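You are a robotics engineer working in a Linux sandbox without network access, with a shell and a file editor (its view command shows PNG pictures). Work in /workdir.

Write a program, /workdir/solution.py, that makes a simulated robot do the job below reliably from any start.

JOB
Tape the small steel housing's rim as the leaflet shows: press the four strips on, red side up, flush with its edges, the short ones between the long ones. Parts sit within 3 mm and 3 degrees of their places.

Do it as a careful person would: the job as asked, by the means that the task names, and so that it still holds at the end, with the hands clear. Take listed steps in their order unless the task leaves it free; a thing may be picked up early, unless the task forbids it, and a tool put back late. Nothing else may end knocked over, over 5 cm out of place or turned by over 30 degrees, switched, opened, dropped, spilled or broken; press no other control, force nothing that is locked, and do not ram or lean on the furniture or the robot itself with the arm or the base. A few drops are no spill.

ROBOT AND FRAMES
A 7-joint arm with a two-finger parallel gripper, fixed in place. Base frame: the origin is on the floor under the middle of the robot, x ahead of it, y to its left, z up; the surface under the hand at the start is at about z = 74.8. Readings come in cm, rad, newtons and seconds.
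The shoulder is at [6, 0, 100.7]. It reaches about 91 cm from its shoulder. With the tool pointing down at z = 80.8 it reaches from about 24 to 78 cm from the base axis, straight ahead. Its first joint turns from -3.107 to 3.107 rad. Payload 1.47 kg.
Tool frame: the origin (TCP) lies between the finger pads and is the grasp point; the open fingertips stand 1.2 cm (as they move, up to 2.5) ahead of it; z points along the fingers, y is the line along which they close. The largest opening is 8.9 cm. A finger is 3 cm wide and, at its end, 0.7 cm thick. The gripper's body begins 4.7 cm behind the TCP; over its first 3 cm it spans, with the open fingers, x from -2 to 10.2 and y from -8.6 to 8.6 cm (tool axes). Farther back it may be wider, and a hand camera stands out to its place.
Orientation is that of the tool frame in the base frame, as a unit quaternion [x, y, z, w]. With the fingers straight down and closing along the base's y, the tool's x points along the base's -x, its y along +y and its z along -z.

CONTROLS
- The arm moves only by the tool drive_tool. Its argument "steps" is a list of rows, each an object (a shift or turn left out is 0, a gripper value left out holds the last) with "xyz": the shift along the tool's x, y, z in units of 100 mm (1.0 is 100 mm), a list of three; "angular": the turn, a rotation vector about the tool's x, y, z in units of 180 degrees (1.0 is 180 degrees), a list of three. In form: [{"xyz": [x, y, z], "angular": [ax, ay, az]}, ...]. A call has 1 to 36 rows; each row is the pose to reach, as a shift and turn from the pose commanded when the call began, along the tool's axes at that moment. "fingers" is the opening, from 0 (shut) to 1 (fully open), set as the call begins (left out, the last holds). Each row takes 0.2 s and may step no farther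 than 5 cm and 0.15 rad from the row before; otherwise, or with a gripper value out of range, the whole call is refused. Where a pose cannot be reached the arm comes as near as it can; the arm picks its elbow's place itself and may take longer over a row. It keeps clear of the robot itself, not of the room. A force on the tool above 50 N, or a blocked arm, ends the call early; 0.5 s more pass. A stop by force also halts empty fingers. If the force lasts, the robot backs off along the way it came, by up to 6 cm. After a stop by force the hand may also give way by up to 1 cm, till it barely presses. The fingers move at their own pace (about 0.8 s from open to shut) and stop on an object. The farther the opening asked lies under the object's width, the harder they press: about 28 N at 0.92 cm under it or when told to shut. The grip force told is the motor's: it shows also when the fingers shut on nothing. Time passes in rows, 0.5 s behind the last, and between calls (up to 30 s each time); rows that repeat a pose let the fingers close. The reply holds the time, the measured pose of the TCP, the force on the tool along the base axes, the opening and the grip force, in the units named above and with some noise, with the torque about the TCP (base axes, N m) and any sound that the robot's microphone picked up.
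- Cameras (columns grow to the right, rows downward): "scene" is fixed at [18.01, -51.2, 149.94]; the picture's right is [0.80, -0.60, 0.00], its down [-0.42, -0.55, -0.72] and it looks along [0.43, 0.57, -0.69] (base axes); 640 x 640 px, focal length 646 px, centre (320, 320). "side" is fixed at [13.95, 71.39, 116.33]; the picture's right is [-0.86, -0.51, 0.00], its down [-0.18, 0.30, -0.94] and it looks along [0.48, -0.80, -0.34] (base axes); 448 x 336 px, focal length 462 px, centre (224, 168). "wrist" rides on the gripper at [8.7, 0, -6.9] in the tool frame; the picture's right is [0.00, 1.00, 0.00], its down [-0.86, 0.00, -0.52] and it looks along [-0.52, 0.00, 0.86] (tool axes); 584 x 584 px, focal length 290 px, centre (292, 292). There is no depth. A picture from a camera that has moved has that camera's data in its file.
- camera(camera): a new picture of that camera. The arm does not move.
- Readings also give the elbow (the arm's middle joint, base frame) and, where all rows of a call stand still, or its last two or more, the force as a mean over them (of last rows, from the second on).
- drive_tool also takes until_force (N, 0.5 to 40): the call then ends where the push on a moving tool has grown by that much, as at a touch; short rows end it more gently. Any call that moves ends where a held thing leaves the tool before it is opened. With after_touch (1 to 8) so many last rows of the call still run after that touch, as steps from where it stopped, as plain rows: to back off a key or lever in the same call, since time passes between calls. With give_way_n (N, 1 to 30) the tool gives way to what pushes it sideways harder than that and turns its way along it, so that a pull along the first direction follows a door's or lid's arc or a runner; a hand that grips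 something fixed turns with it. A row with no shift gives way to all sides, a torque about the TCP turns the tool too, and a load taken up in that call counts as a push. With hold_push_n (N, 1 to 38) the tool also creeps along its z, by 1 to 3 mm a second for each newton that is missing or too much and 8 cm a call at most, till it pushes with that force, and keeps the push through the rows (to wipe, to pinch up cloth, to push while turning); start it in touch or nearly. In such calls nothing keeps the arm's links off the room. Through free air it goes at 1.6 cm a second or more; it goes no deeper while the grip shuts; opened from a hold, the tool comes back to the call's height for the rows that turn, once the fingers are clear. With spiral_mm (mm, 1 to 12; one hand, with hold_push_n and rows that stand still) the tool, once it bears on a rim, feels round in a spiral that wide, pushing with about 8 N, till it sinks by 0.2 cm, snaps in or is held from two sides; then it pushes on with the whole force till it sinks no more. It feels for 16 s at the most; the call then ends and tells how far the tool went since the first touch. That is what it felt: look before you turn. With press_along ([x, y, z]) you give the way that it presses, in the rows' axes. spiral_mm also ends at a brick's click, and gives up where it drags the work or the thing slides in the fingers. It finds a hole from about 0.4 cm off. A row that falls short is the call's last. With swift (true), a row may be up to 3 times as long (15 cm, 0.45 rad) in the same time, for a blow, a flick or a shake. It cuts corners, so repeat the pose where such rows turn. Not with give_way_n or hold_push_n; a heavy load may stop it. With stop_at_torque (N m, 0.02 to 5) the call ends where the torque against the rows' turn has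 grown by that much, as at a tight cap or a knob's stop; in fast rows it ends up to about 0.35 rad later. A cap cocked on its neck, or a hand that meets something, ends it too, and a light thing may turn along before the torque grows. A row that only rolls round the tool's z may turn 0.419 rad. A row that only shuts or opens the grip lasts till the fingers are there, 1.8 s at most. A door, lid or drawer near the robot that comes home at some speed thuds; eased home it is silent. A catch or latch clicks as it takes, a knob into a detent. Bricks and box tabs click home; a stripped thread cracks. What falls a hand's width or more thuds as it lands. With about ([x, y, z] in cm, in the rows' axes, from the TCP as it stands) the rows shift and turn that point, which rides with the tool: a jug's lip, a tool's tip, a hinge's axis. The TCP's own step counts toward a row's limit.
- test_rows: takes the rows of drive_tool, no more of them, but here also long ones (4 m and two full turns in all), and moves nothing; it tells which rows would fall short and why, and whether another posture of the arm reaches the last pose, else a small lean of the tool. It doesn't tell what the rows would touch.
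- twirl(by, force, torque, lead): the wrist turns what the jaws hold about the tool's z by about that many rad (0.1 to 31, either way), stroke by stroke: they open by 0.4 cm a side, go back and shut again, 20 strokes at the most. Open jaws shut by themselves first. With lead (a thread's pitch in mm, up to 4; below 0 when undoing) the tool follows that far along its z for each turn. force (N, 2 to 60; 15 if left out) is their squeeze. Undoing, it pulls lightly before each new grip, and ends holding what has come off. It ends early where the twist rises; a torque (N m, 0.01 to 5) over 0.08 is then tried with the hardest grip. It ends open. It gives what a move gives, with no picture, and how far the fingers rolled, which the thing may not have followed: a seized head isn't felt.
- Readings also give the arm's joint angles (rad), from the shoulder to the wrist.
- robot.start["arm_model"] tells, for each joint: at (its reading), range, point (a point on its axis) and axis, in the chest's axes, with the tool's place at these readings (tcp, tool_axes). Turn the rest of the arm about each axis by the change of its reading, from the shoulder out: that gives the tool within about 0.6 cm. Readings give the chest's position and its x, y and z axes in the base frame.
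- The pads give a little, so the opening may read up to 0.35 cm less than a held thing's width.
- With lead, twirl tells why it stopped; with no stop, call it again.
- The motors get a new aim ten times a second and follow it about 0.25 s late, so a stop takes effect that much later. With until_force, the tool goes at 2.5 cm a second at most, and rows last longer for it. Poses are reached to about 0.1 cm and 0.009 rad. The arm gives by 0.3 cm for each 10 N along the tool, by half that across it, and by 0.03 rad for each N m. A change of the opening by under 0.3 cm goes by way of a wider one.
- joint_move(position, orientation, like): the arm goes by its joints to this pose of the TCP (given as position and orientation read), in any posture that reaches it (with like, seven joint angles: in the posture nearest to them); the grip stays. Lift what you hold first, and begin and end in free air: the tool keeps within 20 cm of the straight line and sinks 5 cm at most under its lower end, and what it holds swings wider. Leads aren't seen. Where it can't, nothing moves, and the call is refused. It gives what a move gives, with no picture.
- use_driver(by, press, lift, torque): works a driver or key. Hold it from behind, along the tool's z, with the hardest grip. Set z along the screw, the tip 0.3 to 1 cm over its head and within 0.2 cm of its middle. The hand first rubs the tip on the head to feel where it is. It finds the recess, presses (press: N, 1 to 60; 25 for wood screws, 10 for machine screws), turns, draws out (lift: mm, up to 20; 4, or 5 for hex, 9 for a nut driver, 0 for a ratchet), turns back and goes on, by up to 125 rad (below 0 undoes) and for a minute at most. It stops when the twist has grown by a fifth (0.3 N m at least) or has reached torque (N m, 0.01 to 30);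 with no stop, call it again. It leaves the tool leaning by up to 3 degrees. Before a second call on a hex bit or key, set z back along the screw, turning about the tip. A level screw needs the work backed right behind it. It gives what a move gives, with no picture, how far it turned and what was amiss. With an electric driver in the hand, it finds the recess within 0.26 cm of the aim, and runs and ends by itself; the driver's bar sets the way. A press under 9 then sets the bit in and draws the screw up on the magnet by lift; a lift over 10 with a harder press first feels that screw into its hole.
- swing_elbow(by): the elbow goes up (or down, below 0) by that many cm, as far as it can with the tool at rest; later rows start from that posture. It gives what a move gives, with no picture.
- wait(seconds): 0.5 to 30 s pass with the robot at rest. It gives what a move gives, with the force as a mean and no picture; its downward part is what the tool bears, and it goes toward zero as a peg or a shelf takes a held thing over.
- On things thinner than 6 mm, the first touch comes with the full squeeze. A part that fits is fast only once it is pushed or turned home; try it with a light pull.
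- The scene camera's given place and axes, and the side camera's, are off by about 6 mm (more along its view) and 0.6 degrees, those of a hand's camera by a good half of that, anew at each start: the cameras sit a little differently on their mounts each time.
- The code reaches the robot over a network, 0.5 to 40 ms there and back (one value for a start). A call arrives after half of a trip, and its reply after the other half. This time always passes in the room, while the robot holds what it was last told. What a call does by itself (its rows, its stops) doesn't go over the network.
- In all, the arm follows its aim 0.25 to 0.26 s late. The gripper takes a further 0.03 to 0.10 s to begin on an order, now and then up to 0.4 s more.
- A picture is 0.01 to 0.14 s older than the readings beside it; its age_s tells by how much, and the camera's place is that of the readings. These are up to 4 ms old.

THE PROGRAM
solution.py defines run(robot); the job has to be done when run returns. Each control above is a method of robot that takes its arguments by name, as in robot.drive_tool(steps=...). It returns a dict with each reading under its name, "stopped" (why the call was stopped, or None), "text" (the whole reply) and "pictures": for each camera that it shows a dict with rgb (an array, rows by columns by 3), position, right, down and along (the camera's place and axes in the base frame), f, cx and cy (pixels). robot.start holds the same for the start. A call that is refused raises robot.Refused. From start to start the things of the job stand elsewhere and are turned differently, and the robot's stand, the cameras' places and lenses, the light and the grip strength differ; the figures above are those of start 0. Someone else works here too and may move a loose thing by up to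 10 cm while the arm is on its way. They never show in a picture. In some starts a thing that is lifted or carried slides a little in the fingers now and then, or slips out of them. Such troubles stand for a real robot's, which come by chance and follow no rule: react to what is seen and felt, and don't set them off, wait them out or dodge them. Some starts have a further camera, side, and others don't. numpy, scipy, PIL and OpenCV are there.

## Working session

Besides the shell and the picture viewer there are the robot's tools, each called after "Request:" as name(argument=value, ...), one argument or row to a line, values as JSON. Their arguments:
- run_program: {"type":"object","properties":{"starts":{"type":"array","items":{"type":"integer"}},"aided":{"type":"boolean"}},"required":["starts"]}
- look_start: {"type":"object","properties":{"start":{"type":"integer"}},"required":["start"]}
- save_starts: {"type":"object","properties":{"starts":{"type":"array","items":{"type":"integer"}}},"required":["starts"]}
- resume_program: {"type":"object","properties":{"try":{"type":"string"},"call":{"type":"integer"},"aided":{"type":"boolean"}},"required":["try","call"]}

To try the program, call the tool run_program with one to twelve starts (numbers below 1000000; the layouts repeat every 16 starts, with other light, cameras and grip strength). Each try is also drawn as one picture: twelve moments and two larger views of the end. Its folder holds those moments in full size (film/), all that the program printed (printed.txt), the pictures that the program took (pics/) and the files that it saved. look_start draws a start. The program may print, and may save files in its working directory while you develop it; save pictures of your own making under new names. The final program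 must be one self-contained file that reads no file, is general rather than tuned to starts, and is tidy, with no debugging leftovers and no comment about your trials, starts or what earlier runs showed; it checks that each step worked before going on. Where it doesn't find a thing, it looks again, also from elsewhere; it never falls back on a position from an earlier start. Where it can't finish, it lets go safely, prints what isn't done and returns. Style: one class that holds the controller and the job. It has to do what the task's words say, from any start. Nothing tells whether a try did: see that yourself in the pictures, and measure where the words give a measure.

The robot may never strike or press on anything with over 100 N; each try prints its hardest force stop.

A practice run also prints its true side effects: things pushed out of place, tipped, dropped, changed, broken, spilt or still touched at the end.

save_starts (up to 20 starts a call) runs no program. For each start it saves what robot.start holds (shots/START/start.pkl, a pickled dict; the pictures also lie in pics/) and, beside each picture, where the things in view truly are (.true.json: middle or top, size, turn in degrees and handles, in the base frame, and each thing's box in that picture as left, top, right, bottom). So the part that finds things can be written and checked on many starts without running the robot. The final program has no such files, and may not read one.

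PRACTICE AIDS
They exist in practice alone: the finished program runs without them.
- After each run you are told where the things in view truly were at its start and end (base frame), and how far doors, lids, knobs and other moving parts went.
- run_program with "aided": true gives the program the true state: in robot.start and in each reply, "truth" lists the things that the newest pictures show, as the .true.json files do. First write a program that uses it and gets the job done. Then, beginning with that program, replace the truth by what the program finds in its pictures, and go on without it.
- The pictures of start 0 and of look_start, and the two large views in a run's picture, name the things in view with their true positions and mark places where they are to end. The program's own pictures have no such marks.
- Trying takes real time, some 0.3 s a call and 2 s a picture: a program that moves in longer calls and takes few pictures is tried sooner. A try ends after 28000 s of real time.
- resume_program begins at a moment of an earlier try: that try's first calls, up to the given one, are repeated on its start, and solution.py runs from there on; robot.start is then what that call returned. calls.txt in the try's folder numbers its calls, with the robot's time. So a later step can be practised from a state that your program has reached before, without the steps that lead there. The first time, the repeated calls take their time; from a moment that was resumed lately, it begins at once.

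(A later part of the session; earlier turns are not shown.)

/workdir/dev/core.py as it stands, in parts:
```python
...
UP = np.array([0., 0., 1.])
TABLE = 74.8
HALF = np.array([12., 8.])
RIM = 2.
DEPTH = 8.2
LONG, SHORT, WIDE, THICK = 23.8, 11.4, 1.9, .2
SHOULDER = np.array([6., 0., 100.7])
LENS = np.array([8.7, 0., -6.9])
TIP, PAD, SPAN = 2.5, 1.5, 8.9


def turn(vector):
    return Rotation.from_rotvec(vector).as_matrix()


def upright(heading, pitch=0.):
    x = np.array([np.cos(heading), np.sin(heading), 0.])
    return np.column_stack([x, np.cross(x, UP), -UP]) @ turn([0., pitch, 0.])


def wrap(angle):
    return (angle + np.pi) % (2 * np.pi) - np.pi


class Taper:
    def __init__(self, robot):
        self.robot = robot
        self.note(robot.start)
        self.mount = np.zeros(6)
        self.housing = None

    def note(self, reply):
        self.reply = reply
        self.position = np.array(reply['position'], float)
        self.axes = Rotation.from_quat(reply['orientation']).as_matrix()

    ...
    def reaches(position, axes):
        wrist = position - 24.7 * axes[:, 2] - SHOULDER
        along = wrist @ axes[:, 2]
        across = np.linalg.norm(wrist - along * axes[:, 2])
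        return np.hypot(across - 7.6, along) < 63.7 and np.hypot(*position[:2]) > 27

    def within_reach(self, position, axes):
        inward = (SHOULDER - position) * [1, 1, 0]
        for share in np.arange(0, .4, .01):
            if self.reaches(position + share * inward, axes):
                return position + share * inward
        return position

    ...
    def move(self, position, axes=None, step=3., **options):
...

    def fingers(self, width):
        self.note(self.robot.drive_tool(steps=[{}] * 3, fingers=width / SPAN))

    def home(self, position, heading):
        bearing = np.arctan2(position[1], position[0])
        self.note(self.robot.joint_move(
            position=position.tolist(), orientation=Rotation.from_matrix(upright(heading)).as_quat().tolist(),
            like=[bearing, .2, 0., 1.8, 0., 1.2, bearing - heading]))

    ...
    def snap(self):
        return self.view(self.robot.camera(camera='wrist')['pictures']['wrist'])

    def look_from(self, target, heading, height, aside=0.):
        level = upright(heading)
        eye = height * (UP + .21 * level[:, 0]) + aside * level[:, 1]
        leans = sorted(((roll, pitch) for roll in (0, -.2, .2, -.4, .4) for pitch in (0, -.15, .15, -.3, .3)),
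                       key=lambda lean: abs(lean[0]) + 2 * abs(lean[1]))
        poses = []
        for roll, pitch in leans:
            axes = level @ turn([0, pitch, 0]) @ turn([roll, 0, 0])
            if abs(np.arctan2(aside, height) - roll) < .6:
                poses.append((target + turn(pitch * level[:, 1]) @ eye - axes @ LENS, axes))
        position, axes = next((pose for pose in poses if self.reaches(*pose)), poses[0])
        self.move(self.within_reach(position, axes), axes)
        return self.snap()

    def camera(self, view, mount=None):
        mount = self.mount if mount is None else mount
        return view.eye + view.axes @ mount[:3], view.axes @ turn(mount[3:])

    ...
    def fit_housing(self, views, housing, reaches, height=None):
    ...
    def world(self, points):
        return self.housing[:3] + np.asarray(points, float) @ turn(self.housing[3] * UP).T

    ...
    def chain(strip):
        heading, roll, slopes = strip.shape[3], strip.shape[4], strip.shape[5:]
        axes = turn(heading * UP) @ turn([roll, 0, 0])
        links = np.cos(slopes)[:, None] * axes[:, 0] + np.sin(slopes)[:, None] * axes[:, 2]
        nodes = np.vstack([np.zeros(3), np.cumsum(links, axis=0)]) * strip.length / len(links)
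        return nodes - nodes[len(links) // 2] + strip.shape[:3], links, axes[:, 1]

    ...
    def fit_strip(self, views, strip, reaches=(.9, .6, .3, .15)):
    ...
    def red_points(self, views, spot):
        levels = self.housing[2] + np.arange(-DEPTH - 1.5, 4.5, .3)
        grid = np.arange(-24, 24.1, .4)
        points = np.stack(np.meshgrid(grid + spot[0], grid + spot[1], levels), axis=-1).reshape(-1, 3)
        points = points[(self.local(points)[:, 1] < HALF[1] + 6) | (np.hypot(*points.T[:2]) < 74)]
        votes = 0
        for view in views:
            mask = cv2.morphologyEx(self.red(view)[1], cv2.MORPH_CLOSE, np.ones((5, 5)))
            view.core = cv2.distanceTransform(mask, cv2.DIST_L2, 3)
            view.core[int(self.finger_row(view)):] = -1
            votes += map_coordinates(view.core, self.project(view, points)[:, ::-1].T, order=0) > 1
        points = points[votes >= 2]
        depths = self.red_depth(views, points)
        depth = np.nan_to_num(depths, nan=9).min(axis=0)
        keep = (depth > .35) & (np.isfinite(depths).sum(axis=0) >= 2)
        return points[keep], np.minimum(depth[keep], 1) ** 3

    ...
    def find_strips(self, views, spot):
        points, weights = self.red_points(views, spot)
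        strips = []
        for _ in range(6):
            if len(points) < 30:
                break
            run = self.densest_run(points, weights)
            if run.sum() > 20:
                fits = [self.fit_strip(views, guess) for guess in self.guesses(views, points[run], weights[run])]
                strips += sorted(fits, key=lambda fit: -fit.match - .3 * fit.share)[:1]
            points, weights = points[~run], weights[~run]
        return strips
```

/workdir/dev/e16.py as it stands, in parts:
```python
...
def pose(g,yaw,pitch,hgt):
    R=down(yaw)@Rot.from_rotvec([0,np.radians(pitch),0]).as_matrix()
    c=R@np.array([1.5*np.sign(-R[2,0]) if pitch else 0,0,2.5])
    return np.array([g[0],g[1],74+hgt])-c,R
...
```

```bash
cd /workdir; python3 - <<'E'
s=open('dev/core.py').read()
a=s.index("    def look_from"); b=s.index("    def camera(self")
s=s[:a]+'''    def viewpoint(self, target, heading, height, aside):
        level = upright(heading)
        eye = height * (UP + .21 * level[:, 0]) + aside * level[:, 1]
        leans = [(roll, pitch) for pitch in (0, -.15, .15, -.3, .3) for roll in (0, -.2, .2, -.4, .4)]
        poses = []
        for roll, pitch in leans:
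            axes = level @ turn([0, pitch, 0]) @ turn([roll, 0, 0])
            if abs(np.arctan2(aside, height) - roll) < .55:
                poses.append((target + turn(pitch * level[:, 1]) @ eye - axes @ LENS, axes))
        return next((pose for pose in poses if self.reaches(*pose) and self.clearance(*pose) > 3), poses[0])

    def look(self, target, heading, height, asides=(-.3, 0., .3)):
        height = max(height, self.housing[2] + 17 - target[2])
        outward = np.sign(upright(heading)[:, 1] @ (target - SHOULDER))
        for shift in (0, .1, .2, .3, .4):
            poses = [self.viewpoint(target, heading, height, (aside - shift * outward) * height) for aside in asides]
            if all(self.reaches(*pose) for pose in poses):
                break
        self.rise()
        views = []
        for position, axes in sorted(poses, key=lambda pose: pose[0] @ (poses[-1][0] - poses[0][0]) * np.sign(
                (poses[-1][0] - poses[0][0]) @ (poses[-1][0] + poses[0][0] - 2 * self.position))):
            self.travel(self.within_reach(position, axes), axes)
            views.append(self.snap())
        return views

'''+s[b:]
s=s.replace('''    def fingers(self, width):''','''    def travel(self, position, axes=None, step=3.):
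        axes = self.axes if axes is None else axes
        for _ in range(3):
            stopped = self.move(position, axes, step)
            if self.carrying and not self.holding():
                raise RuntimeError('the strip slipped out of the fingers')
            if np.linalg.norm(self.position - position) < 1:
                return
            if stopped and 'left the tool' not in stopped:
                break
        raise RuntimeError('the hand did not get to where it was sent')

    def settle(self, position, axes, slack=.06):
        for _ in range(8):
            error = abs(self.axes.T @ (position - self.position)) / [1.3, 1, 2]
            twist = abs(Rotation.from_matrix(self.axes.T @ axes).as_rotvec()) / [2, 3, 1]
            if error.max() < slack and twist.max() < slack / 18:
                return
            self.travel(position, axes)

    def touch(self, way, step=.1):
        start = self.position
        for _ in range(3):
            if not self.move(start + way, step=step, until_force=3.):
                return False
            before = self.position
            if self.move(before + way * .3 / np.linalg.norm(way), step=.1, until_force=3.):
                return True
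        return True

    def rise(self, height=4.):
        gap = self.housing[2] + height - self.corner(self.position, self.axes)[2]
        if gap > .5:
            self.travel(self.position + min(gap, 6) * UP, step=1.5)
        if gap > 6.5:
            self.travel(self.within_reach(self.position + (gap - 6) * UP, self.axes), step=1.5)

    @staticmethod
    def corner(position, axes):
        return position + axes @ [-PAD * np.sign(axes[2, 0]), 0., TIP]

    def holding(self):
        return self.reply['gripper_force'] > 2 and self.reply['width'] > WIDE - .35

    def fingers(self, width):''')
s=s.replace("        self.housing = None\n","""        self.housing = None
        self.carrying = False
        self.taped, self.waiting, self.bumps = [], [], []
        self.spots = {LONG: [], SHORT: []}
""")
s=s.replace("TIP, PAD, SPAN = 2.5, 1.5, 8.9\n","""TIP, PAD, SPAN = 2.5, 1.5, 8.9
OPEN, SHUT = 3., 1.45
HAND = np.array([(x, y, z) for xs, ys, zs in (
    ((-1.6, 0, 1.6), (-3.4, 3.4), (0, -2)), ((-1.8, 1.8), (-5, -3, 3, 5), (-2.5, -4.7)),
    ((-2.5, 0, 2.5), (-6.5, -3, 0, 3, 6.5), (-5.2, -8)), ((-5.5, 0, 5.5), (-6, 0, 6), (-10, -16, -22, -28)),
    ((5, 8, 10.4), (-2.8, 0, 2.8), (-4.7, -9))) for x in xs for y in ys for z in zs], float)
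PLACES = (('near long strip', LONG, (0., -7.), 0.), ('far long strip', LONG, (0., 7.), 0.),
          ('left short strip', SHORT, (-11., 0.), np.pi / 2), ('right short strip', SHORT, (11., 0.), np.pi / 2))
""")
s=s.replace("""        points = points[(self.local(points)[:, 1] < HALF[1] + 6) | (np.hypot(*points.T[:2]) < 74)]
""","""        points = points[(self.local(points)[:, 1] < HALF[1] + 6) | (np.hypot(*points.T[:2]) < 74)]
        for place in self.taped:
            offset = abs((points - place.centre) @ turn(place.heading * UP))
            points = points[(offset > [place.length / 2 + .5, 1.3, 3.]).any(axis=1)]
""")
s=s.replace("""                strips += sorted(fits, key=lambda fit: -fit.match - .3 * fit.share)[:1]
""","""                fits = [fit for fit in fits if fit.match > .75 and fit.share > .45]
                strips += sorted(fits, key=lambda fit: -fit.match - .3 * fit.share)[:1]
""")
s+='''
    def spot_housing(self, view):
        cell, size, pad, level = .33, 300, 55, TABLE + 8
        image = cv2.GaussianBlur(cv2.cvtColor(view.rgb, cv2.COLOR_RGB2LAB).astype(np.float32), (0, 0), 1.2)
        lens = np.array([[view.focal, 0, view.centre[0]], [0, view.focal, view.centre[1]], [0, 0, 1]]) @ view.axes.T
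        scales = np.exp(np.arange(-.3, .3, .025))
        scales = scales[abs((view.eye[2] - level) * (1 - 1 / scales)) < 6]
        best = 0, None
        for heading in np.radians(np.arange(0, 180, 4)):
            steps = cell * turn(heading * UP)[:, :2]
            origin = [55., 0., level] - steps @ [size / 2, size / 2] - view.eye
            plan = cv2.warpPerspective(image, lens @ np.c_[steps, origin], (size, size),
                                       flags=cv2.INTER_LINEAR | cv2.WARP_INVERSE_MAP, borderValue=(np.nan,) * 3)
            lines = []
            for half, flat in zip(HALF, (plan, plan.transpose(1, 0, 2))):
                edge = np.linalg.norm(cv2.blur(np.nan_to_num(flat[2:] - flat[:-2]), (7, 1)), axis=2)
                edge = cv2.blur(edge / (edge + 8), (int(1.8 * (half - RIM) / cell) | 1, 1))
                lines.append(np.pad(edge, ((pad + 1, pad + 1), (0, 0))))
            for scale in scales:
                sides = []
                for axis in (0, 1):
                    for sign in (-1, 1):
                        outer, inner, between = (
                            lines[axis][pad + sign * round((HALF[1 - axis] - inset) * scale / cell):][:size]
                            for inset in (0, RIM, RIM / 2))
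                        side = np.sqrt(abs(outer * inner)) - between
                        sides.append(side.T if axis else side)
                score = np.mean(sides, axis=0) + np.min(sides, axis=0)
                if score.max() > best[0]:
                    cells = np.unravel_index(score.argmax(), score.shape)[::-1]
                    best = score.max(), np.r_[view.eye + (origin + steps @ cells) / scale, heading]
        return best[1] if best[0] > .7 else None

    def housing_views(self):
        yield from (self.view(self.robot.start['pictures'][name]) for name in ('scene', 'wrist'))
        for position in ((52., 0.), (48., -22.), (48., 22.), (36., 0.)):
            self.home(np.r_[position, TABLE + 35], 0.)
            yield self.view(self.robot.camera(camera='scene')['pictures']['scene'])
            yield self.snap()

    def facing(self, heading, near=None):
        near = self.heading(self.axes) if near is None else near
        bearing = np.arctan2(self.housing[1], self.housing[0])
        return min(wrap(heading + np.array([0, np.pi])),
                   key=lambda option: abs(option - near) + 9 * (abs(option - bearing) > 2.2))

    def find_housing(self):
        for view in self.housing_views():
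            self.housing = self.spot_housing(view)
            if self.housing is None:
                continue
            self.housing[3] -= np.pi * (self.local(SHOULDER)[1] > 0)
            across = self.facing(self.housing[3] + np.pi / 2, 0.)
            self.home(self.within_reach(np.r_[self.housing[:2], TABLE + 32], upright(across)), across)
            views = self.look(self.housing[:3], across, 26., [0.])
            closer = self.spot_housing(views[0])
            if closer is None:
                continue
            closer[3] -= np.pi * round((closer[3] - self.housing[3]) / np.pi)
            self.housing, match = self.fit_housing(views, closer, (1., .6, .3))
            if match < .6:
                continue
            views += self.look(self.housing[:3], across - np.pi / 2, 32., [.2])
            views += self.look(self.housing[:3] + 5 * upright(across)[:, 1], across - np.pi / 2, 17., [-.1])
            height = self.feel_rim(across)
            views += self.look(self.housing[:3] - 5 * upright(across)[:, 1], across + np.pi / 2, 17., [-.1])
            views += self.look(self.housing[:3], across + np.pi / 2, 32., [.2])
            self.housing, match = self.fit_housing(views, self.housing, (.9, .5, .25, .12, .1), height)
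            if match > .75 and height is not None:
                return
            self.mount = np.zeros(6)
        raise RuntimeError('the housing was not found')

    def feel_rim(self, heading):
        self.fingers(.5)
        self.travel(self.world([0, RIM / 2 - HALF[1], TIP + 5]), upright(heading))
        self.travel(self.position - 3 * UP)
        touched = self.touch(-4 * UP, step=.15)
        height = self.position[2] - TIP
        self.travel(self.position + 4 * UP)
        self.fingers(OPEN)
        return height if touched else None

    def find_strip(self, length):
        near = [self.world([u, v, -4]) for u, v in ((-27, 2), (27, 2), (0, -18), (0, 0), (-25, -20), (25, -20))]
        if length == SHORT:
            near[:2] = near[1::-1]
        queue = self.spots[length] + [(spot, self.housing[3], 35.) for spot in near]
        queue += [(spot, self.housing[3] + np.pi / 2, 28.) for spot in near]
        for spot, heading, height in queue:
            for _ in range(3):
                views = self.look(spot, self.facing(heading), height)
                strips = [strip for strip in self.find_strips(views, spot) if strip.length == length]
                if not strips:
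                    break
                strips.sort(key=lambda strip: (self.undisturbed(strip), np.hypot(*strip.shape[:2])))
                strip = strips[0]
                spot, heading, height = self.station(strip)
                if all(strip.ends) and strip.share > .85 and strip.match > .85:
                    break
            if strips:
                others = [other for other in strips[1:] if np.linalg.norm(other.shape[:3] - strip.shape[:3]) > 1.5]
                self.waiting = others or self.waiting
                self.spots[length] = [self.station(one) for one in [strip] + self.waiting if one.length == length]
                return strip
        raise LookupError('it is nowhere to be seen')

    def station(self, strip):
        return self.chain(strip)[0].mean(axis=0), strip.shape[3], 12 + .8 * strip.length

    def undisturbed(self, strip):
        return any(np.linalg.norm(other.shape[:3] - strip.shape[:3]) < .5 for other in self.waiting)

    def ground(self, points):
        local = self.local(points)
        beyond = (abs(local[..., :2]) - HALF).max(axis=-1)
        height = np.select([beyond < -RIM - .3, beyond < .3, beyond < 2.8], [1.4 - DEPTH, .2, 1.2 - DEPTH], .8 - DEPTH)
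        height = np.maximum(height, np.where(abs(local[..., 0]) < 34, 1.4 * (local[..., 1] - HALF[1] - 4.5), 0) - DEPTH)
        height += self.housing[2]
        for bump in self.bumps:
            near = np.linalg.norm(points[..., :2] - bump[:2], axis=-1) < 1.2
            height = np.where(near, np.maximum(height, bump[2]), height)
        return height

    def clearance(self, position, axes):
        points = position + HAND @ axes.T
        return np.min(points[:, 2] - self.ground(points))

    def spine(self, strip):
        nodes = self.chain(strip)[0]
        arcs = np.arange(-strip.length / 2, strip.length / 2 + .01, .1)
        knots = np.linspace(-strip.length / 2, strip.length / 2, len(nodes))
        return arcs, np.column_stack([np.interp(arcs, knots, nodes[:, k]) for k in range(3)])

    def plan_grip(self, strip):
        arcs, spine = self.spine(strip)
        roll = strip.shape[4] * (abs(strip.shape[4]) > .15)
        plane = turn(strip.shape[3] * UP) @ turn([roll, 0, 0])
        tips = np.array([(x, y, TIP) for x in (-PAD, 0, PAD) for y in (-2.3, -1, 1, 2.3)])
        bearing = np.arctan2(strip.shape[1], strip.shape[0])
        best = np.inf, None
        for flip in (0., np.pi):
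            for pitch in np.radians([0, -10, 10, -20, 20, -30, 30]):
                axes = plane @ upright(flip, pitch)
                if abs(self.heading(axes) - bearing) > 2.5:
                    continue
                for arc, point in zip(arcs[10:-10:5], spine[10:-10:5]):
                    position = point - TIP * axes[:, 2] - (1.4 - PAD * abs(np.sin(pitch))) * plane[:, 2]
                    feet = position + tips @ axes.T
                    raised = position + max(0, np.max(self.ground(feet) - feet[:, 2])) * plane[:, 2]
                    depth = self.grip_depth(spine, raised, axes)
                    cost = (4 * max(0, 1.25 - depth) + .1 * abs(arc) + abs(pitch)
                            + .1 * abs(self.heading(axes) - self.heading(self.axes)))
                    if (depth > .55 and cost < best[0] and self.reaches(raised + 5 * UP, axes)
                            and self.clearance(raised, axes) > .3):
                        best = cost, SimpleNamespace(position=raised, axes=axes, up=plane[:, 2], depth=depth,
                                                     spare=min(.9, np.linalg.norm(raised - position)))
        return best[1]

    @staticmethod
    def grip_depth(spine, position, axes):
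        local = (spine - position) @ axes
        depths = np.sort(TIP - local[(abs(local[:, 0]) < PAD) & (local[:, 2] > -1.5), 2])
        return depths[-8] if len(depths) >= 12 else 0.

    def pick(self, strip):
        arcs, spine = self.spine(strip)
        for _ in range(4):
            grip = self.plan_grip(strip)
            if grip is None:
                return self.peel(strip)
            hover = grip.position + (grip.depth + 1.5) * grip.up
            self.approach(hover, grip.axes, grip.up)
            self.touch(grip.position - grip.spare * grip.up - self.position, step=.15)
            if self.grip_depth(spine, self.position, self.axes) > max(.55, grip.depth - .35):
                break
            self.bumps += [self.position + self.axes @ [x, y, TIP] for x in (-1, 1) for y in (-1.8, 1.8)]
            self.travel(hover, step=1.)
        else:
            raise RuntimeError('something keeps the fingers from the strip')
        self.fingers(SHUT)
        if not self.holding():
            raise RuntimeError('the fingers did not catch the strip')
        self.carrying = True
        local = (spine - self.position) @ self.axes
        inside = np.flatnonzero((abs(local[:, 0]) < PAD) & (local[:, 2] < TIP) & (local[:, 2] > -1.5))
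        sign = np.sign(local[inside[-1], 0] - local[inside[0], 0])
        inside = inside[::int(sign)]
        return SimpleNamespace(points=local[inside] * [1, 0, 1], arcs=sign * arcs[inside], length=strip.length,
                               pitch=np.arctan2(-self.axes[:, 0] @ grip.up, -self.axes[:, 2] @ grip.up))

    def approach(self, hover, axes, up=UP):
        self.rise()
        above = hover + max(0, self.housing[2] + 3 - self.corner(hover, axes)[2]) * up
        self.travel(self.within_reach(above, axes), axes)
        self.travel(hover, axes, step=2.)
        self.settle(hover, axes, slack=.15)

    def peel(self, strip):
        raise LookupError('it lies flat')

    def plan_lay(self, hold, place):
        side = -np.sign(hold.arcs.mean()) or 1.
        end = -1 if side > 0 else 0
        chord = side * (hold.points[-1] - hold.points[0])
        best = np.inf, None
        for heading in wrap(place.heading + np.array([0, np.pi])):
            for pitch in np.radians(np.arange(-40, 41, 5)):
                axes = upright(heading, pitch)
                forward = upright(heading)[:, 0]
                slope = np.arctan2(-(axes @ chord)[2], side * (axes @ chord) @ forward)
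                lift = -self.corner(np.zeros(3), axes)[2]
                outlet = axes @ hold.points[end]
                bow = (lift + outlet[2] - THICK) * np.tan(max(slope, 0) / 2)
                position = place.centre + (hold.arcs[end] - outlet @ forward + side * bow) * forward + lift * UP
                cost = (abs(pitch) + 3 * max(0, slope - .55, -slope - .05) + .2 * abs(heading - self.heading(self.axes))
                        + 9 * (abs(heading - np.arctan2(position[1], position[0])) > 2.5))
                if cost < best[0] and self.reaches(position + 6 * UP, axes) and self.clearance(position, axes) > .5:
                    best = cost, (position, axes, side * forward)
        if best[1] is None:
            raise LookupError('its place is out of reach')
        return best[1]

    def carry(self, hold, place):
        position, axes, tail = self.plan_lay(hold, place)
        longer = hold.length / 2 + abs(hold.arcs.mean())
        hang = longer * min(.95, .15 + longer / 22)
        slack = min(2.6 * abs(hold.arcs.mean()), hang ** 2 / longer * .75)
        self.rise(hang + 1.5)
        level = self.position[2]
        start = np.r_[(position + slack * tail)[:2], position[2] + hang + 1.5]
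        for point in self.detour(start, place):
            self.travel(self.within_reach(np.r_[point[:2], level], self.axes), step=2.)
        self.travel(self.within_reach(start, axes), axes, step=2.)
        shares = np.linspace(1, 0, 6 + int(1.2 * hang))
        self.follow([(self.within_reach(position + slack * share ** 2 * tail + (.7 + share * hang) * UP, axes), axes)
                     for share in shares])
        self.travel(position + .25 * UP, axes)
        self.settle(position + .25 * UP, axes)
        self.carrying = False
        self.fingers(OPEN + .4)
        self.travel(self.position + 3 * UP, step=1.)
        self.fingers(OPEN)

    def detour(self, goal, place):
        here, there = self.local(self.position), self.local(goal)
        lane = -HALF[1] - 8
        line = here + np.linspace(0, .9, 30)[:, None] * (there - here)
        if not (abs(line[:, :2]) < HALF - RIM + [0, .5]).all(axis=1).any() or (abs(here[:2]) < HALF + 2).all():
            return []
        if place.length == LONG:
            return [self.world([u, lane, 0]) for u in (here[0], there[0])] if there[1] < 0 else []
        out = np.sign(there[0]) * (HALF[0] + 6)
        return [self.world([u, v, 0]) for u, v in ((here[0] * .9, lane), (out, lane), (out, -4))]

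    def inspect(self, place):
        views = self.look(place.centre, self.facing(place.heading), 8 + .85 * place.length, (-.2, .2))
        guess = SimpleNamespace(length=place.length, shape=np.r_[
            place.centre + THICK * UP, place.heading, np.zeros(round(place.length / 3) + 1)])
        strip = self.fit_strip(views, guess, (.6, .4, .25, .15))
        nodes = (self.chain(strip)[0] - place.centre) @ turn(place.heading * UP)
        off = max(abs(nodes[:, 1]).max(), abs(nodes[0, 0] + nodes[-1, 0]) / 2)
        return (off, nodes[:, 2].max() - THICK) if strip.match > .7 else (np.inf, np.inf)

    def press(self, place):
        axes = upright(self.facing(place.heading))
        count = round(place.length / 3)
        runs = (np.arange(count) - (count - 1) / 2) * place.length / count
        spots = [place.centre + run * axes[:, 0] + (TIP + THICK) * UP
                 for run in np.r_[runs[count // 2:], runs[count // 2 - 1::-1]]]
        self.fingers(.5)
        self.approach(spots[0] + 1.5 * UP, axes)
        for spot in spots:
            self.travel(spot + 1.3 * UP, axes)
            self.move(spot + .1 * UP, axes, step=.4)
            for _ in range(4):
                self.note(self.robot.drive_tool(steps=[{}] * 4, hold_push_n=14.))
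                if self.reply['force'][2] > 11:
                    break
            else:
                raise RuntimeError('the fingers did not come to bear on the strip')
            self.travel(self.position + 1.6 * UP)
        self.fingers(OPEN)

    def tape(self, place):
        for _ in range(10):
            try:
                self.carry(self.pick(self.find_strip(place.length)), place)
                self.spots[place.length].insert(0, (place.centre, place.heading, 30.))
                if self.inspect(place)[0] > .26:
                    raise RuntimeError('it is not flush with the rim')
                self.press(place)
                del self.spots[place.length][:2]
                self.taped.append(place)
                return
            except RuntimeError as trouble:
                print(f'{place.name}: {trouble}; trying again')
                if self.carrying:
                    self.spots[place.length].insert(0, (np.r_[self.position[:2], self.housing[2] - 5],
                                                        self.heading(self.axes), 34.))
                self.let_go()
        raise LookupError('too many attempts failed')

    def let_go(self):
        if self.carrying and self.holding():
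            self.move(np.r_[self.position[:2], self.housing[2] - DEPTH], step=.4, until_force=4.)
        self.carrying = False
        self.fingers(OPEN)
        self.move(self.position + 3 * UP, step=1.)

    def run(self):
        self.fingers(OPEN)
        self.find_housing()
        for name, length, centre, heading in PLACES:
            place = SimpleNamespace(name=name, length=length, centre=self.world([*centre, 0]),
                                    heading=self.housing[3] + heading)
            try:
                self.tape(place)
            except LookupError as trouble:
                print(f'not done: the {name}, because {trouble}')
                self.let_go()
        self.rise(15)


def run(robot):
    Taper(robot).run()
'''
open('dev/core.py','w').write(s)
E
cat > dev/spy.py <<'E'


import pickle, time
np.set_printoptions(precision=2,suppress=True,linewidth=200)
class Spy:
    def __init__(s,r): s.r=r; s.start=r.start; s.truth=r.start.get('truth'); s.t=0; s.n=0
    def __getattr__(s,n):
        f=getattr(s.r,n)
        def g(**k):
            d=f(**k); s.n+=1; s.t=d.get('time_s',s.t)
            if n=='camera': s.truth=d.get('truth')
            if 'out of reach' in d['text']: print('   !! reach',s.n,d['position'],d['text'][-200:])
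            if d.get('stopped') and 'as much as was asked' not in d['stopped']: print('   !!',s.n,s.t,d['stopped'][:70],d['position'])
            return d
        return g
class Dev(Taper):
    def say(s,*a): print(f'[{s.robot.n} {s.robot.t:.0f}s]',*a)
    def true(s,key,near):
        ts=[t for t in s.robot.truth or [] if key in t['name']]
        return min(ts,key=lambda t:np.linalg.norm(np.array(t['centre'][:2])-near[:2])) if ts else None
    def inhand(s,tag):
        if s.robot.truth is None: return
        s.snap(); t=s.true('strip',s.position)
        if t: s.say('  hand',tag,'rel',np.array(t['centre'])-s.position+[0,0,TIP],t['yaw'],t['tilt'],np.array(t['foot_top_z'])-s.position[2]+TIP,s.reply['width'],s.reply['gripper_force'])
    def find_housing(s):
        Taper.find_housing(s); s.say('housing',s.housing[:3],np.degrees(s.housing[3]).round(2),s.mount[:3])
    def look(s,*a,**k):
        v=Taper.look(s,*a,**k); s.lastviews=v; return v
    def find_strips(s,views,spot):
        S=Taper.find_strips(s,views,spot)
        pickle.dump(dict(views=[{k:v for k,v in vars(v).items() if k!='core'} for v in views],spot=spot,housing=s.housing,mount=s.mount,taped=[vars(p) for p in s.taped],truth=s.robot.truth),open(f'f_{s.robot.n:03d}.pkl','wb'))
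        s.say('find at',s.local(spot),[(x.length,round(float(x.match),2),round(float(x.share),2)) for x in S]); return S
    def find_strip(s,length):
        x=Taper.find_strip(s,length); s.say('strip',s.local(x.shape[:3]),np.degrees(x.shape[3:]).round(0)); return x
    def pick(s,strip):
        h=Taper.pick(s,strip); s.say('picked arcs',h.arcs[[0,-1]],'depth',TIP-h.points[[0,-1],2],'pitch',np.degrees(h.pitch).round(0),'head',np.degrees(s.heading(s.axes)).round(0),s.reply['width'],s.reply['gripper_force']); return h
    def settle(s,p,R,slack=.06):
        n=s.robot.n; Taper.settle(s,p,R,slack)
        if slack<.1: s.say('  settled',s.robot.n-n,s.position-p,np.degrees(Rotation.from_matrix(s.axes@R.T).as_rotvec())); s.inhand('low')
    def detour(s,goal,place):
        s.inhand('lifted'); return Taper.detour(s,goal,place)
    def follow(s,poses,**k):
        if s.carrying and len(poses)>5 and poses[-1][0][2]<poses[0][0][2]-1 and not k: s.inhand('over')
        return Taper.follow(s,poses,**k)
    def rel(s,place):
        t=s.true('strip',place.centre); h=s.true('housing',place.centre)
        if t and h: return (np.array(t['centre'])-h['centre']-(place.centre-s.housing[:3]))[:2],t['yaw'],t['foot_top_z'],h['centre'][:2]
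    def inspect(s,place):
        r=Taper.inspect(s,place); s.say('INSPECT',place.name,np.round(r,2),s.rel(place)); return r
def run(robot):
    h=Dev(Spy(robot)); h.run()
    if h.robot.truth:
        h.look(h.housing[:3],0,26,[0.])
        for p in h.taped: h.say('END',p.name,h.rel(p))
E
cat dev/core.py dev/spy.py > solution.py; python3 -c "import solution"
```

```text
(no output)
```

Request:
run_program(
  starts=[8],
  aided=true,
)

```text
start 8: the program ran to its end; ended at 431 s after 302 calls; force stops 0; side effects: none; picture: runs/023_start8/film.png
truly, at the start (base frame, cm): long foam tape strip middle [58.9, 30.1, 77.7], turned -90.0 degrees; long foam tape strip middle [64.9, 28.5, 77.7], turned -90.0 degrees; short foam tape strip middle [58.8, -22.5, 78.1], turned -91.0 degrees; short foam tape strip middle [64.8, -22.9, 78.1], turned -88.0 degrees; small steel housing middle [57.3, 0.3, 78.7], turned -90.0 degrees
truly, at the end (base frame, cm): long foam tape strip middle [50.4, 0.3, 82.3], turned -90.0 degrees; long foam tape strip middle [64.4, 0.4, 82.3], turned -90.0 degrees; short foam tape strip middle [57.3, 11.4, 82.3], turned -180.0 degrees; short foam tape strip middle [64.8, -22.9, 78.1], turned -88.0 degrees; small steel housing middle [57.4, 0.3, 78.7], turned -90.0 degrees; taping leaflet middle [87.4, -4.7, 87.3], turned -91.0 degrees
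6 [0.02 0.02 0.  ] [-0.41  0.08 -0.05]
[46 83s]   hand low rel [ 0.02 -2.35  1.17] -90.0 7 [-0.23  2.47] 1.89 10.5
[54 91s] INSPECT near long strip [0.06 0.03] (array([-0.  ,  0.01]), -90.0, [82.2, 82.5], [57.3, 0.3])
[98 146s] find at [-28.21   7.58  -4.7 ] [(23.8, 1.0, 1.0)]
[98 146s] strip [-28.1    7.55  -7.22] [ 91.   0. -24. -33. -36. -20.   5.  26.  39.  29.]
[103 158s] picked arcs [-4.1 -0.9] depth [1.83 0.45] pitch 0.0 head 90.0 1.9 11.8
[106 163s]   hand lifted rel [-0.01 -0.05 -3.07] -90.0 6 [-8.67  2.43] 1.9 12.0
[108 166s]   hand over rel [ 0.02 -0.06 -3.1 ] -90.0 7 [-8.6  2.4] 1.9 11.3
[110 171s]   settled 0 [ 0.    0.04 -0.05] [ 0.08  0.08 -0.05]
[111 171s]   hand low rel [0.03 2.52 1.12] -90.0 6 [-0.18  2.42] 1.9 11.9
[119 179s] INSPECT far long strip [ 0.13 -0.01] (array([0.1 , 0.09]), -90.0, [82.2, 82.5], [57.3, 0.3])
[168 236s] find at [27.  2. -4.] [(11.4, 0.91, 1.0)]
[168 236s] strip [22.8   1.43 -4.24] [89.  2. -3. -0. -0.  1.]
[172 248s] picked arcs [-1.7  1.2] depth [1.49 1.46] pitch -0.0 head 88.0 1.85 11.6
[175 251s]   hand lifted rel [-0.04  0.1   1.65] -92.0 0 [1.45 1.75] 1.85 11.7
[180 263s]   hand over rel [0.18 0.02 1.65] -180.0 0 [1.45 1.75] 1.85 11.6
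[183 268s]   settled 1 [ 0.05 -0.    0.01] [-0.23 -0.11  0.18]
[184 268s]   hand low rel [0.19 0.02 1.66] -180.0 0 [1.46 1.76] 1.85 11.1
[192 275s] INSPECT left short strip [ 0.06 -0.04] (array([-0.19,  0.1 ]), -180.0, [82.2, 82.5], [57.4, 0.3])
[220 309s] find at [27.  2. -4.] []
[226 318s] find at [-27.   2.  -4.] []
[232 325s] find at [  0. -18.  -4.] [(11.4, 0.84, 0.87), (23.8, 0.97, 0.9)]
[238 334s] find at [-10.76  -2.08   2.81] [(23.8, 0.99, 0.81), (23.8, 1.0, 1.0)]
[244 344s] find at [ 0.  0. -4.] [(11.4, 0.75, 0.89)]
[250 352s] find at [-9.7   0.62  2.48] [(23.8, 1.0, 0.89), (23.8, 1.0, 1.0)]
[256 363s] find at [-25. -20.  -4.] []
[262 372s] find at [ 25. -20.  -4.] []
[268 380s] find at [27.  2. -4.] []
[274 392s] find at [-27.   2.  -4.] [(23.8, 1.0, 0.54)]
[280 399s] find at [  0. -18.  -4.] []
[286 406s] find at [ 0.  0. -4.] [(23.8, 1.0, 1.0), (23.8, 1.0, 1.0)]
[292 416s] find at [-25. -20.  -4.] []
[298 424s] find at [ 25. -20.  -4.] []
not done: the right short strip, because it is nowhere to be seen
[302 431s] END near long strip (array([-0.  ,  0.01]), -90.0, [82.2, 82.4], [57.4, 0.3])
[302 431s] END far long strip (array([0.  , 0.09]), -90.0, [82.2, 82.4], [57.4, 0.3])
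[302 431s] END left short strip (array([-0.09,  0.1 ]), -180.0, [82.2, 82.4], [57.4, 0.3])
```

```bash
cd /workdir; cat runs/023_start8/printed.txt | cut -c1-220
```

```text
[19 37s] housing [57.36  0.38 82.18] -89.95 [ 0.25 -0.04 -0.29]
[25 46s] find at [-27.   2.  -4.] [(23.8, 1.0, 1.0), (23.8, 0.99, 1.0)]
[25 46s] strip [-29.93   1.57  -7.26] [ 90.   0. -29. -38. -25.  -4.  20.  35.  33.  26.]
[30 59s] picked arcs [0.5 3.7] depth [0.27 1.55] pitch 0.0 head 90.0 1.89 10.2
[33 64s]   hand lifted rel [ 0.05  0.18 -3.12] -90.0 7 [-8.62  2.48] 1.89 10.6
[37 72s]   hand over rel [ 0.06  0.17 -3.11] -90.0 7 [-8.71  2.49] 1.89 10.4
[45 83s]   settled 6 [0.02 0.02 0.  ] [-0.41  0.08 -0.05]
[46 83s]   hand low rel [ 0.02 -2.35  1.17] -90.0 7 [-0.23  2.47] 1.89 10.5
[54 91s] INSPECT near long strip [0.06 0.03] (array([-0.  ,  0.01]), -90.0, [82.2, 82.5], [57.3, 0.3])
[98 146s] find at [-28.21   7.58  -4.7 ] [(23.8, 1.0, 1.0)]
[98 146s] strip [-28.1    7.55  -7.22] [ 91.   0. -24. -33. -36. -20.   5.  26.  39.  29.]
[103 158s] picked arcs [-4.1 -0.9] depth [1.83 0.45] pitch 0.0 head 90.0 1.9 11.8
[106 163s]   hand lifted rel [-0.01 -0.05 -3.07] -90.0 6 [-8.67  2.43] 1.9 12.0
[108 166s]   hand over rel [ 0.02 -0.06 -3.1 ] -90.0 7 [-8.6  2.4] 1.9 11.3
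[110 171s]   settled 0 [ 0.    0.04 -0.05] [ 0.08  0.08 -0.05]
[111 171s]   hand low rel [0.03 2.52 1.12] -90.0 6 [-0.18  2.42] 1.9 11.9
[119 179s] INSPECT far long strip [ 0.13 -0.01] (array([0.1 , 0.09]), -90.0, [82.2, 82.5], [57.3, 0.3])
[168 236s] find at [27.  2. -4.] [(11.4, 0.91, 1.0)]
[168 236s] strip [22.8   1.43 -4.24] [89.  2. -3. -0. -0.  1.]
[172 248s] picked arcs [-1.7  1.2] depth [1.49 1.46] pitch -0.0 head 88.0 1.85 11.6
[175 251s]   hand lifted rel [-0.04  0.1   1.65] -92.0 0 [1.45 1.75] 1.85 11.7
[180 263s]   hand over rel [0.18 0.02 1.65] -180.0 0 [1.45 1.75] 1.85 11.6
[183 268s]   settled 1 [ 0.05 -0.    0.01] [-0.23 -0.11  0.18]
[184 268s]   hand low rel [0.19 0.02 1.66] -180.0 0 [1.46 1.76] 1.85 11.1
[192 275s] INSPECT left short strip [ 0.06 -0.04] (array([-0.19,  0.1 ]), -180.0, [82.2, 82.5], [57.4, 0.3])
[220 309s] find at [27.  2. -4.] []
[226 318s] find at [-27.   2.  -4.] []
[232 325s] find at [  0. -18.  -4.] [(11.4, 0.84, 0.87), (23.8, 0.97, 0.9)]
[238 334s] find at [-10.76  -2.08   2.81] [(23.8, 0.99, 0.81), (23.8, 1.0, 1.0)]
[244 344s] find at [ 0.  0. -4.] [(11.4, 0.75, 0.89)]
[250 352s] find at [-9.7   0.62  2.48] [(23.8, 1.0, 0.89), (23.8, 1.0, 1.0)]
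[256 363s] find at [-25. -20.  -4.] []
[262 372s] find at [ 25. -20.  -4.] []
[268 380s] find at [27.  2. -4.] []
[274 392s] find at [-27.   2.  -4.] [(23.8, 1.0, 0.54)]
[280 399s] find at [  0. -18.  -4.] []
[286 406s] find at [ 0.  0. -4.] [(23.8, 1.0, 1.0), (23.8, 1.0, 1.0)]
[292 416s] find at [-25. -20.  -4.] []
[298 424s] find at [ 25. -20.  -4.] []
not done: the right short strip, because it is nowhere to be seen
[302 431s] END near long strip (array([-0.  ,  0.01]), -90.0, [82.2, 82.4], [57.4, 0.3])
[302 431s] END far long strip (array([0.  , 0.09]), -90.0, [82.2, 82.4], [57.4, 0.3])
[302 431s] END left short strip (array([-0.09,  0.1 ]), -180.0, [82.2, 82.4], [57.4, 0.3])
```

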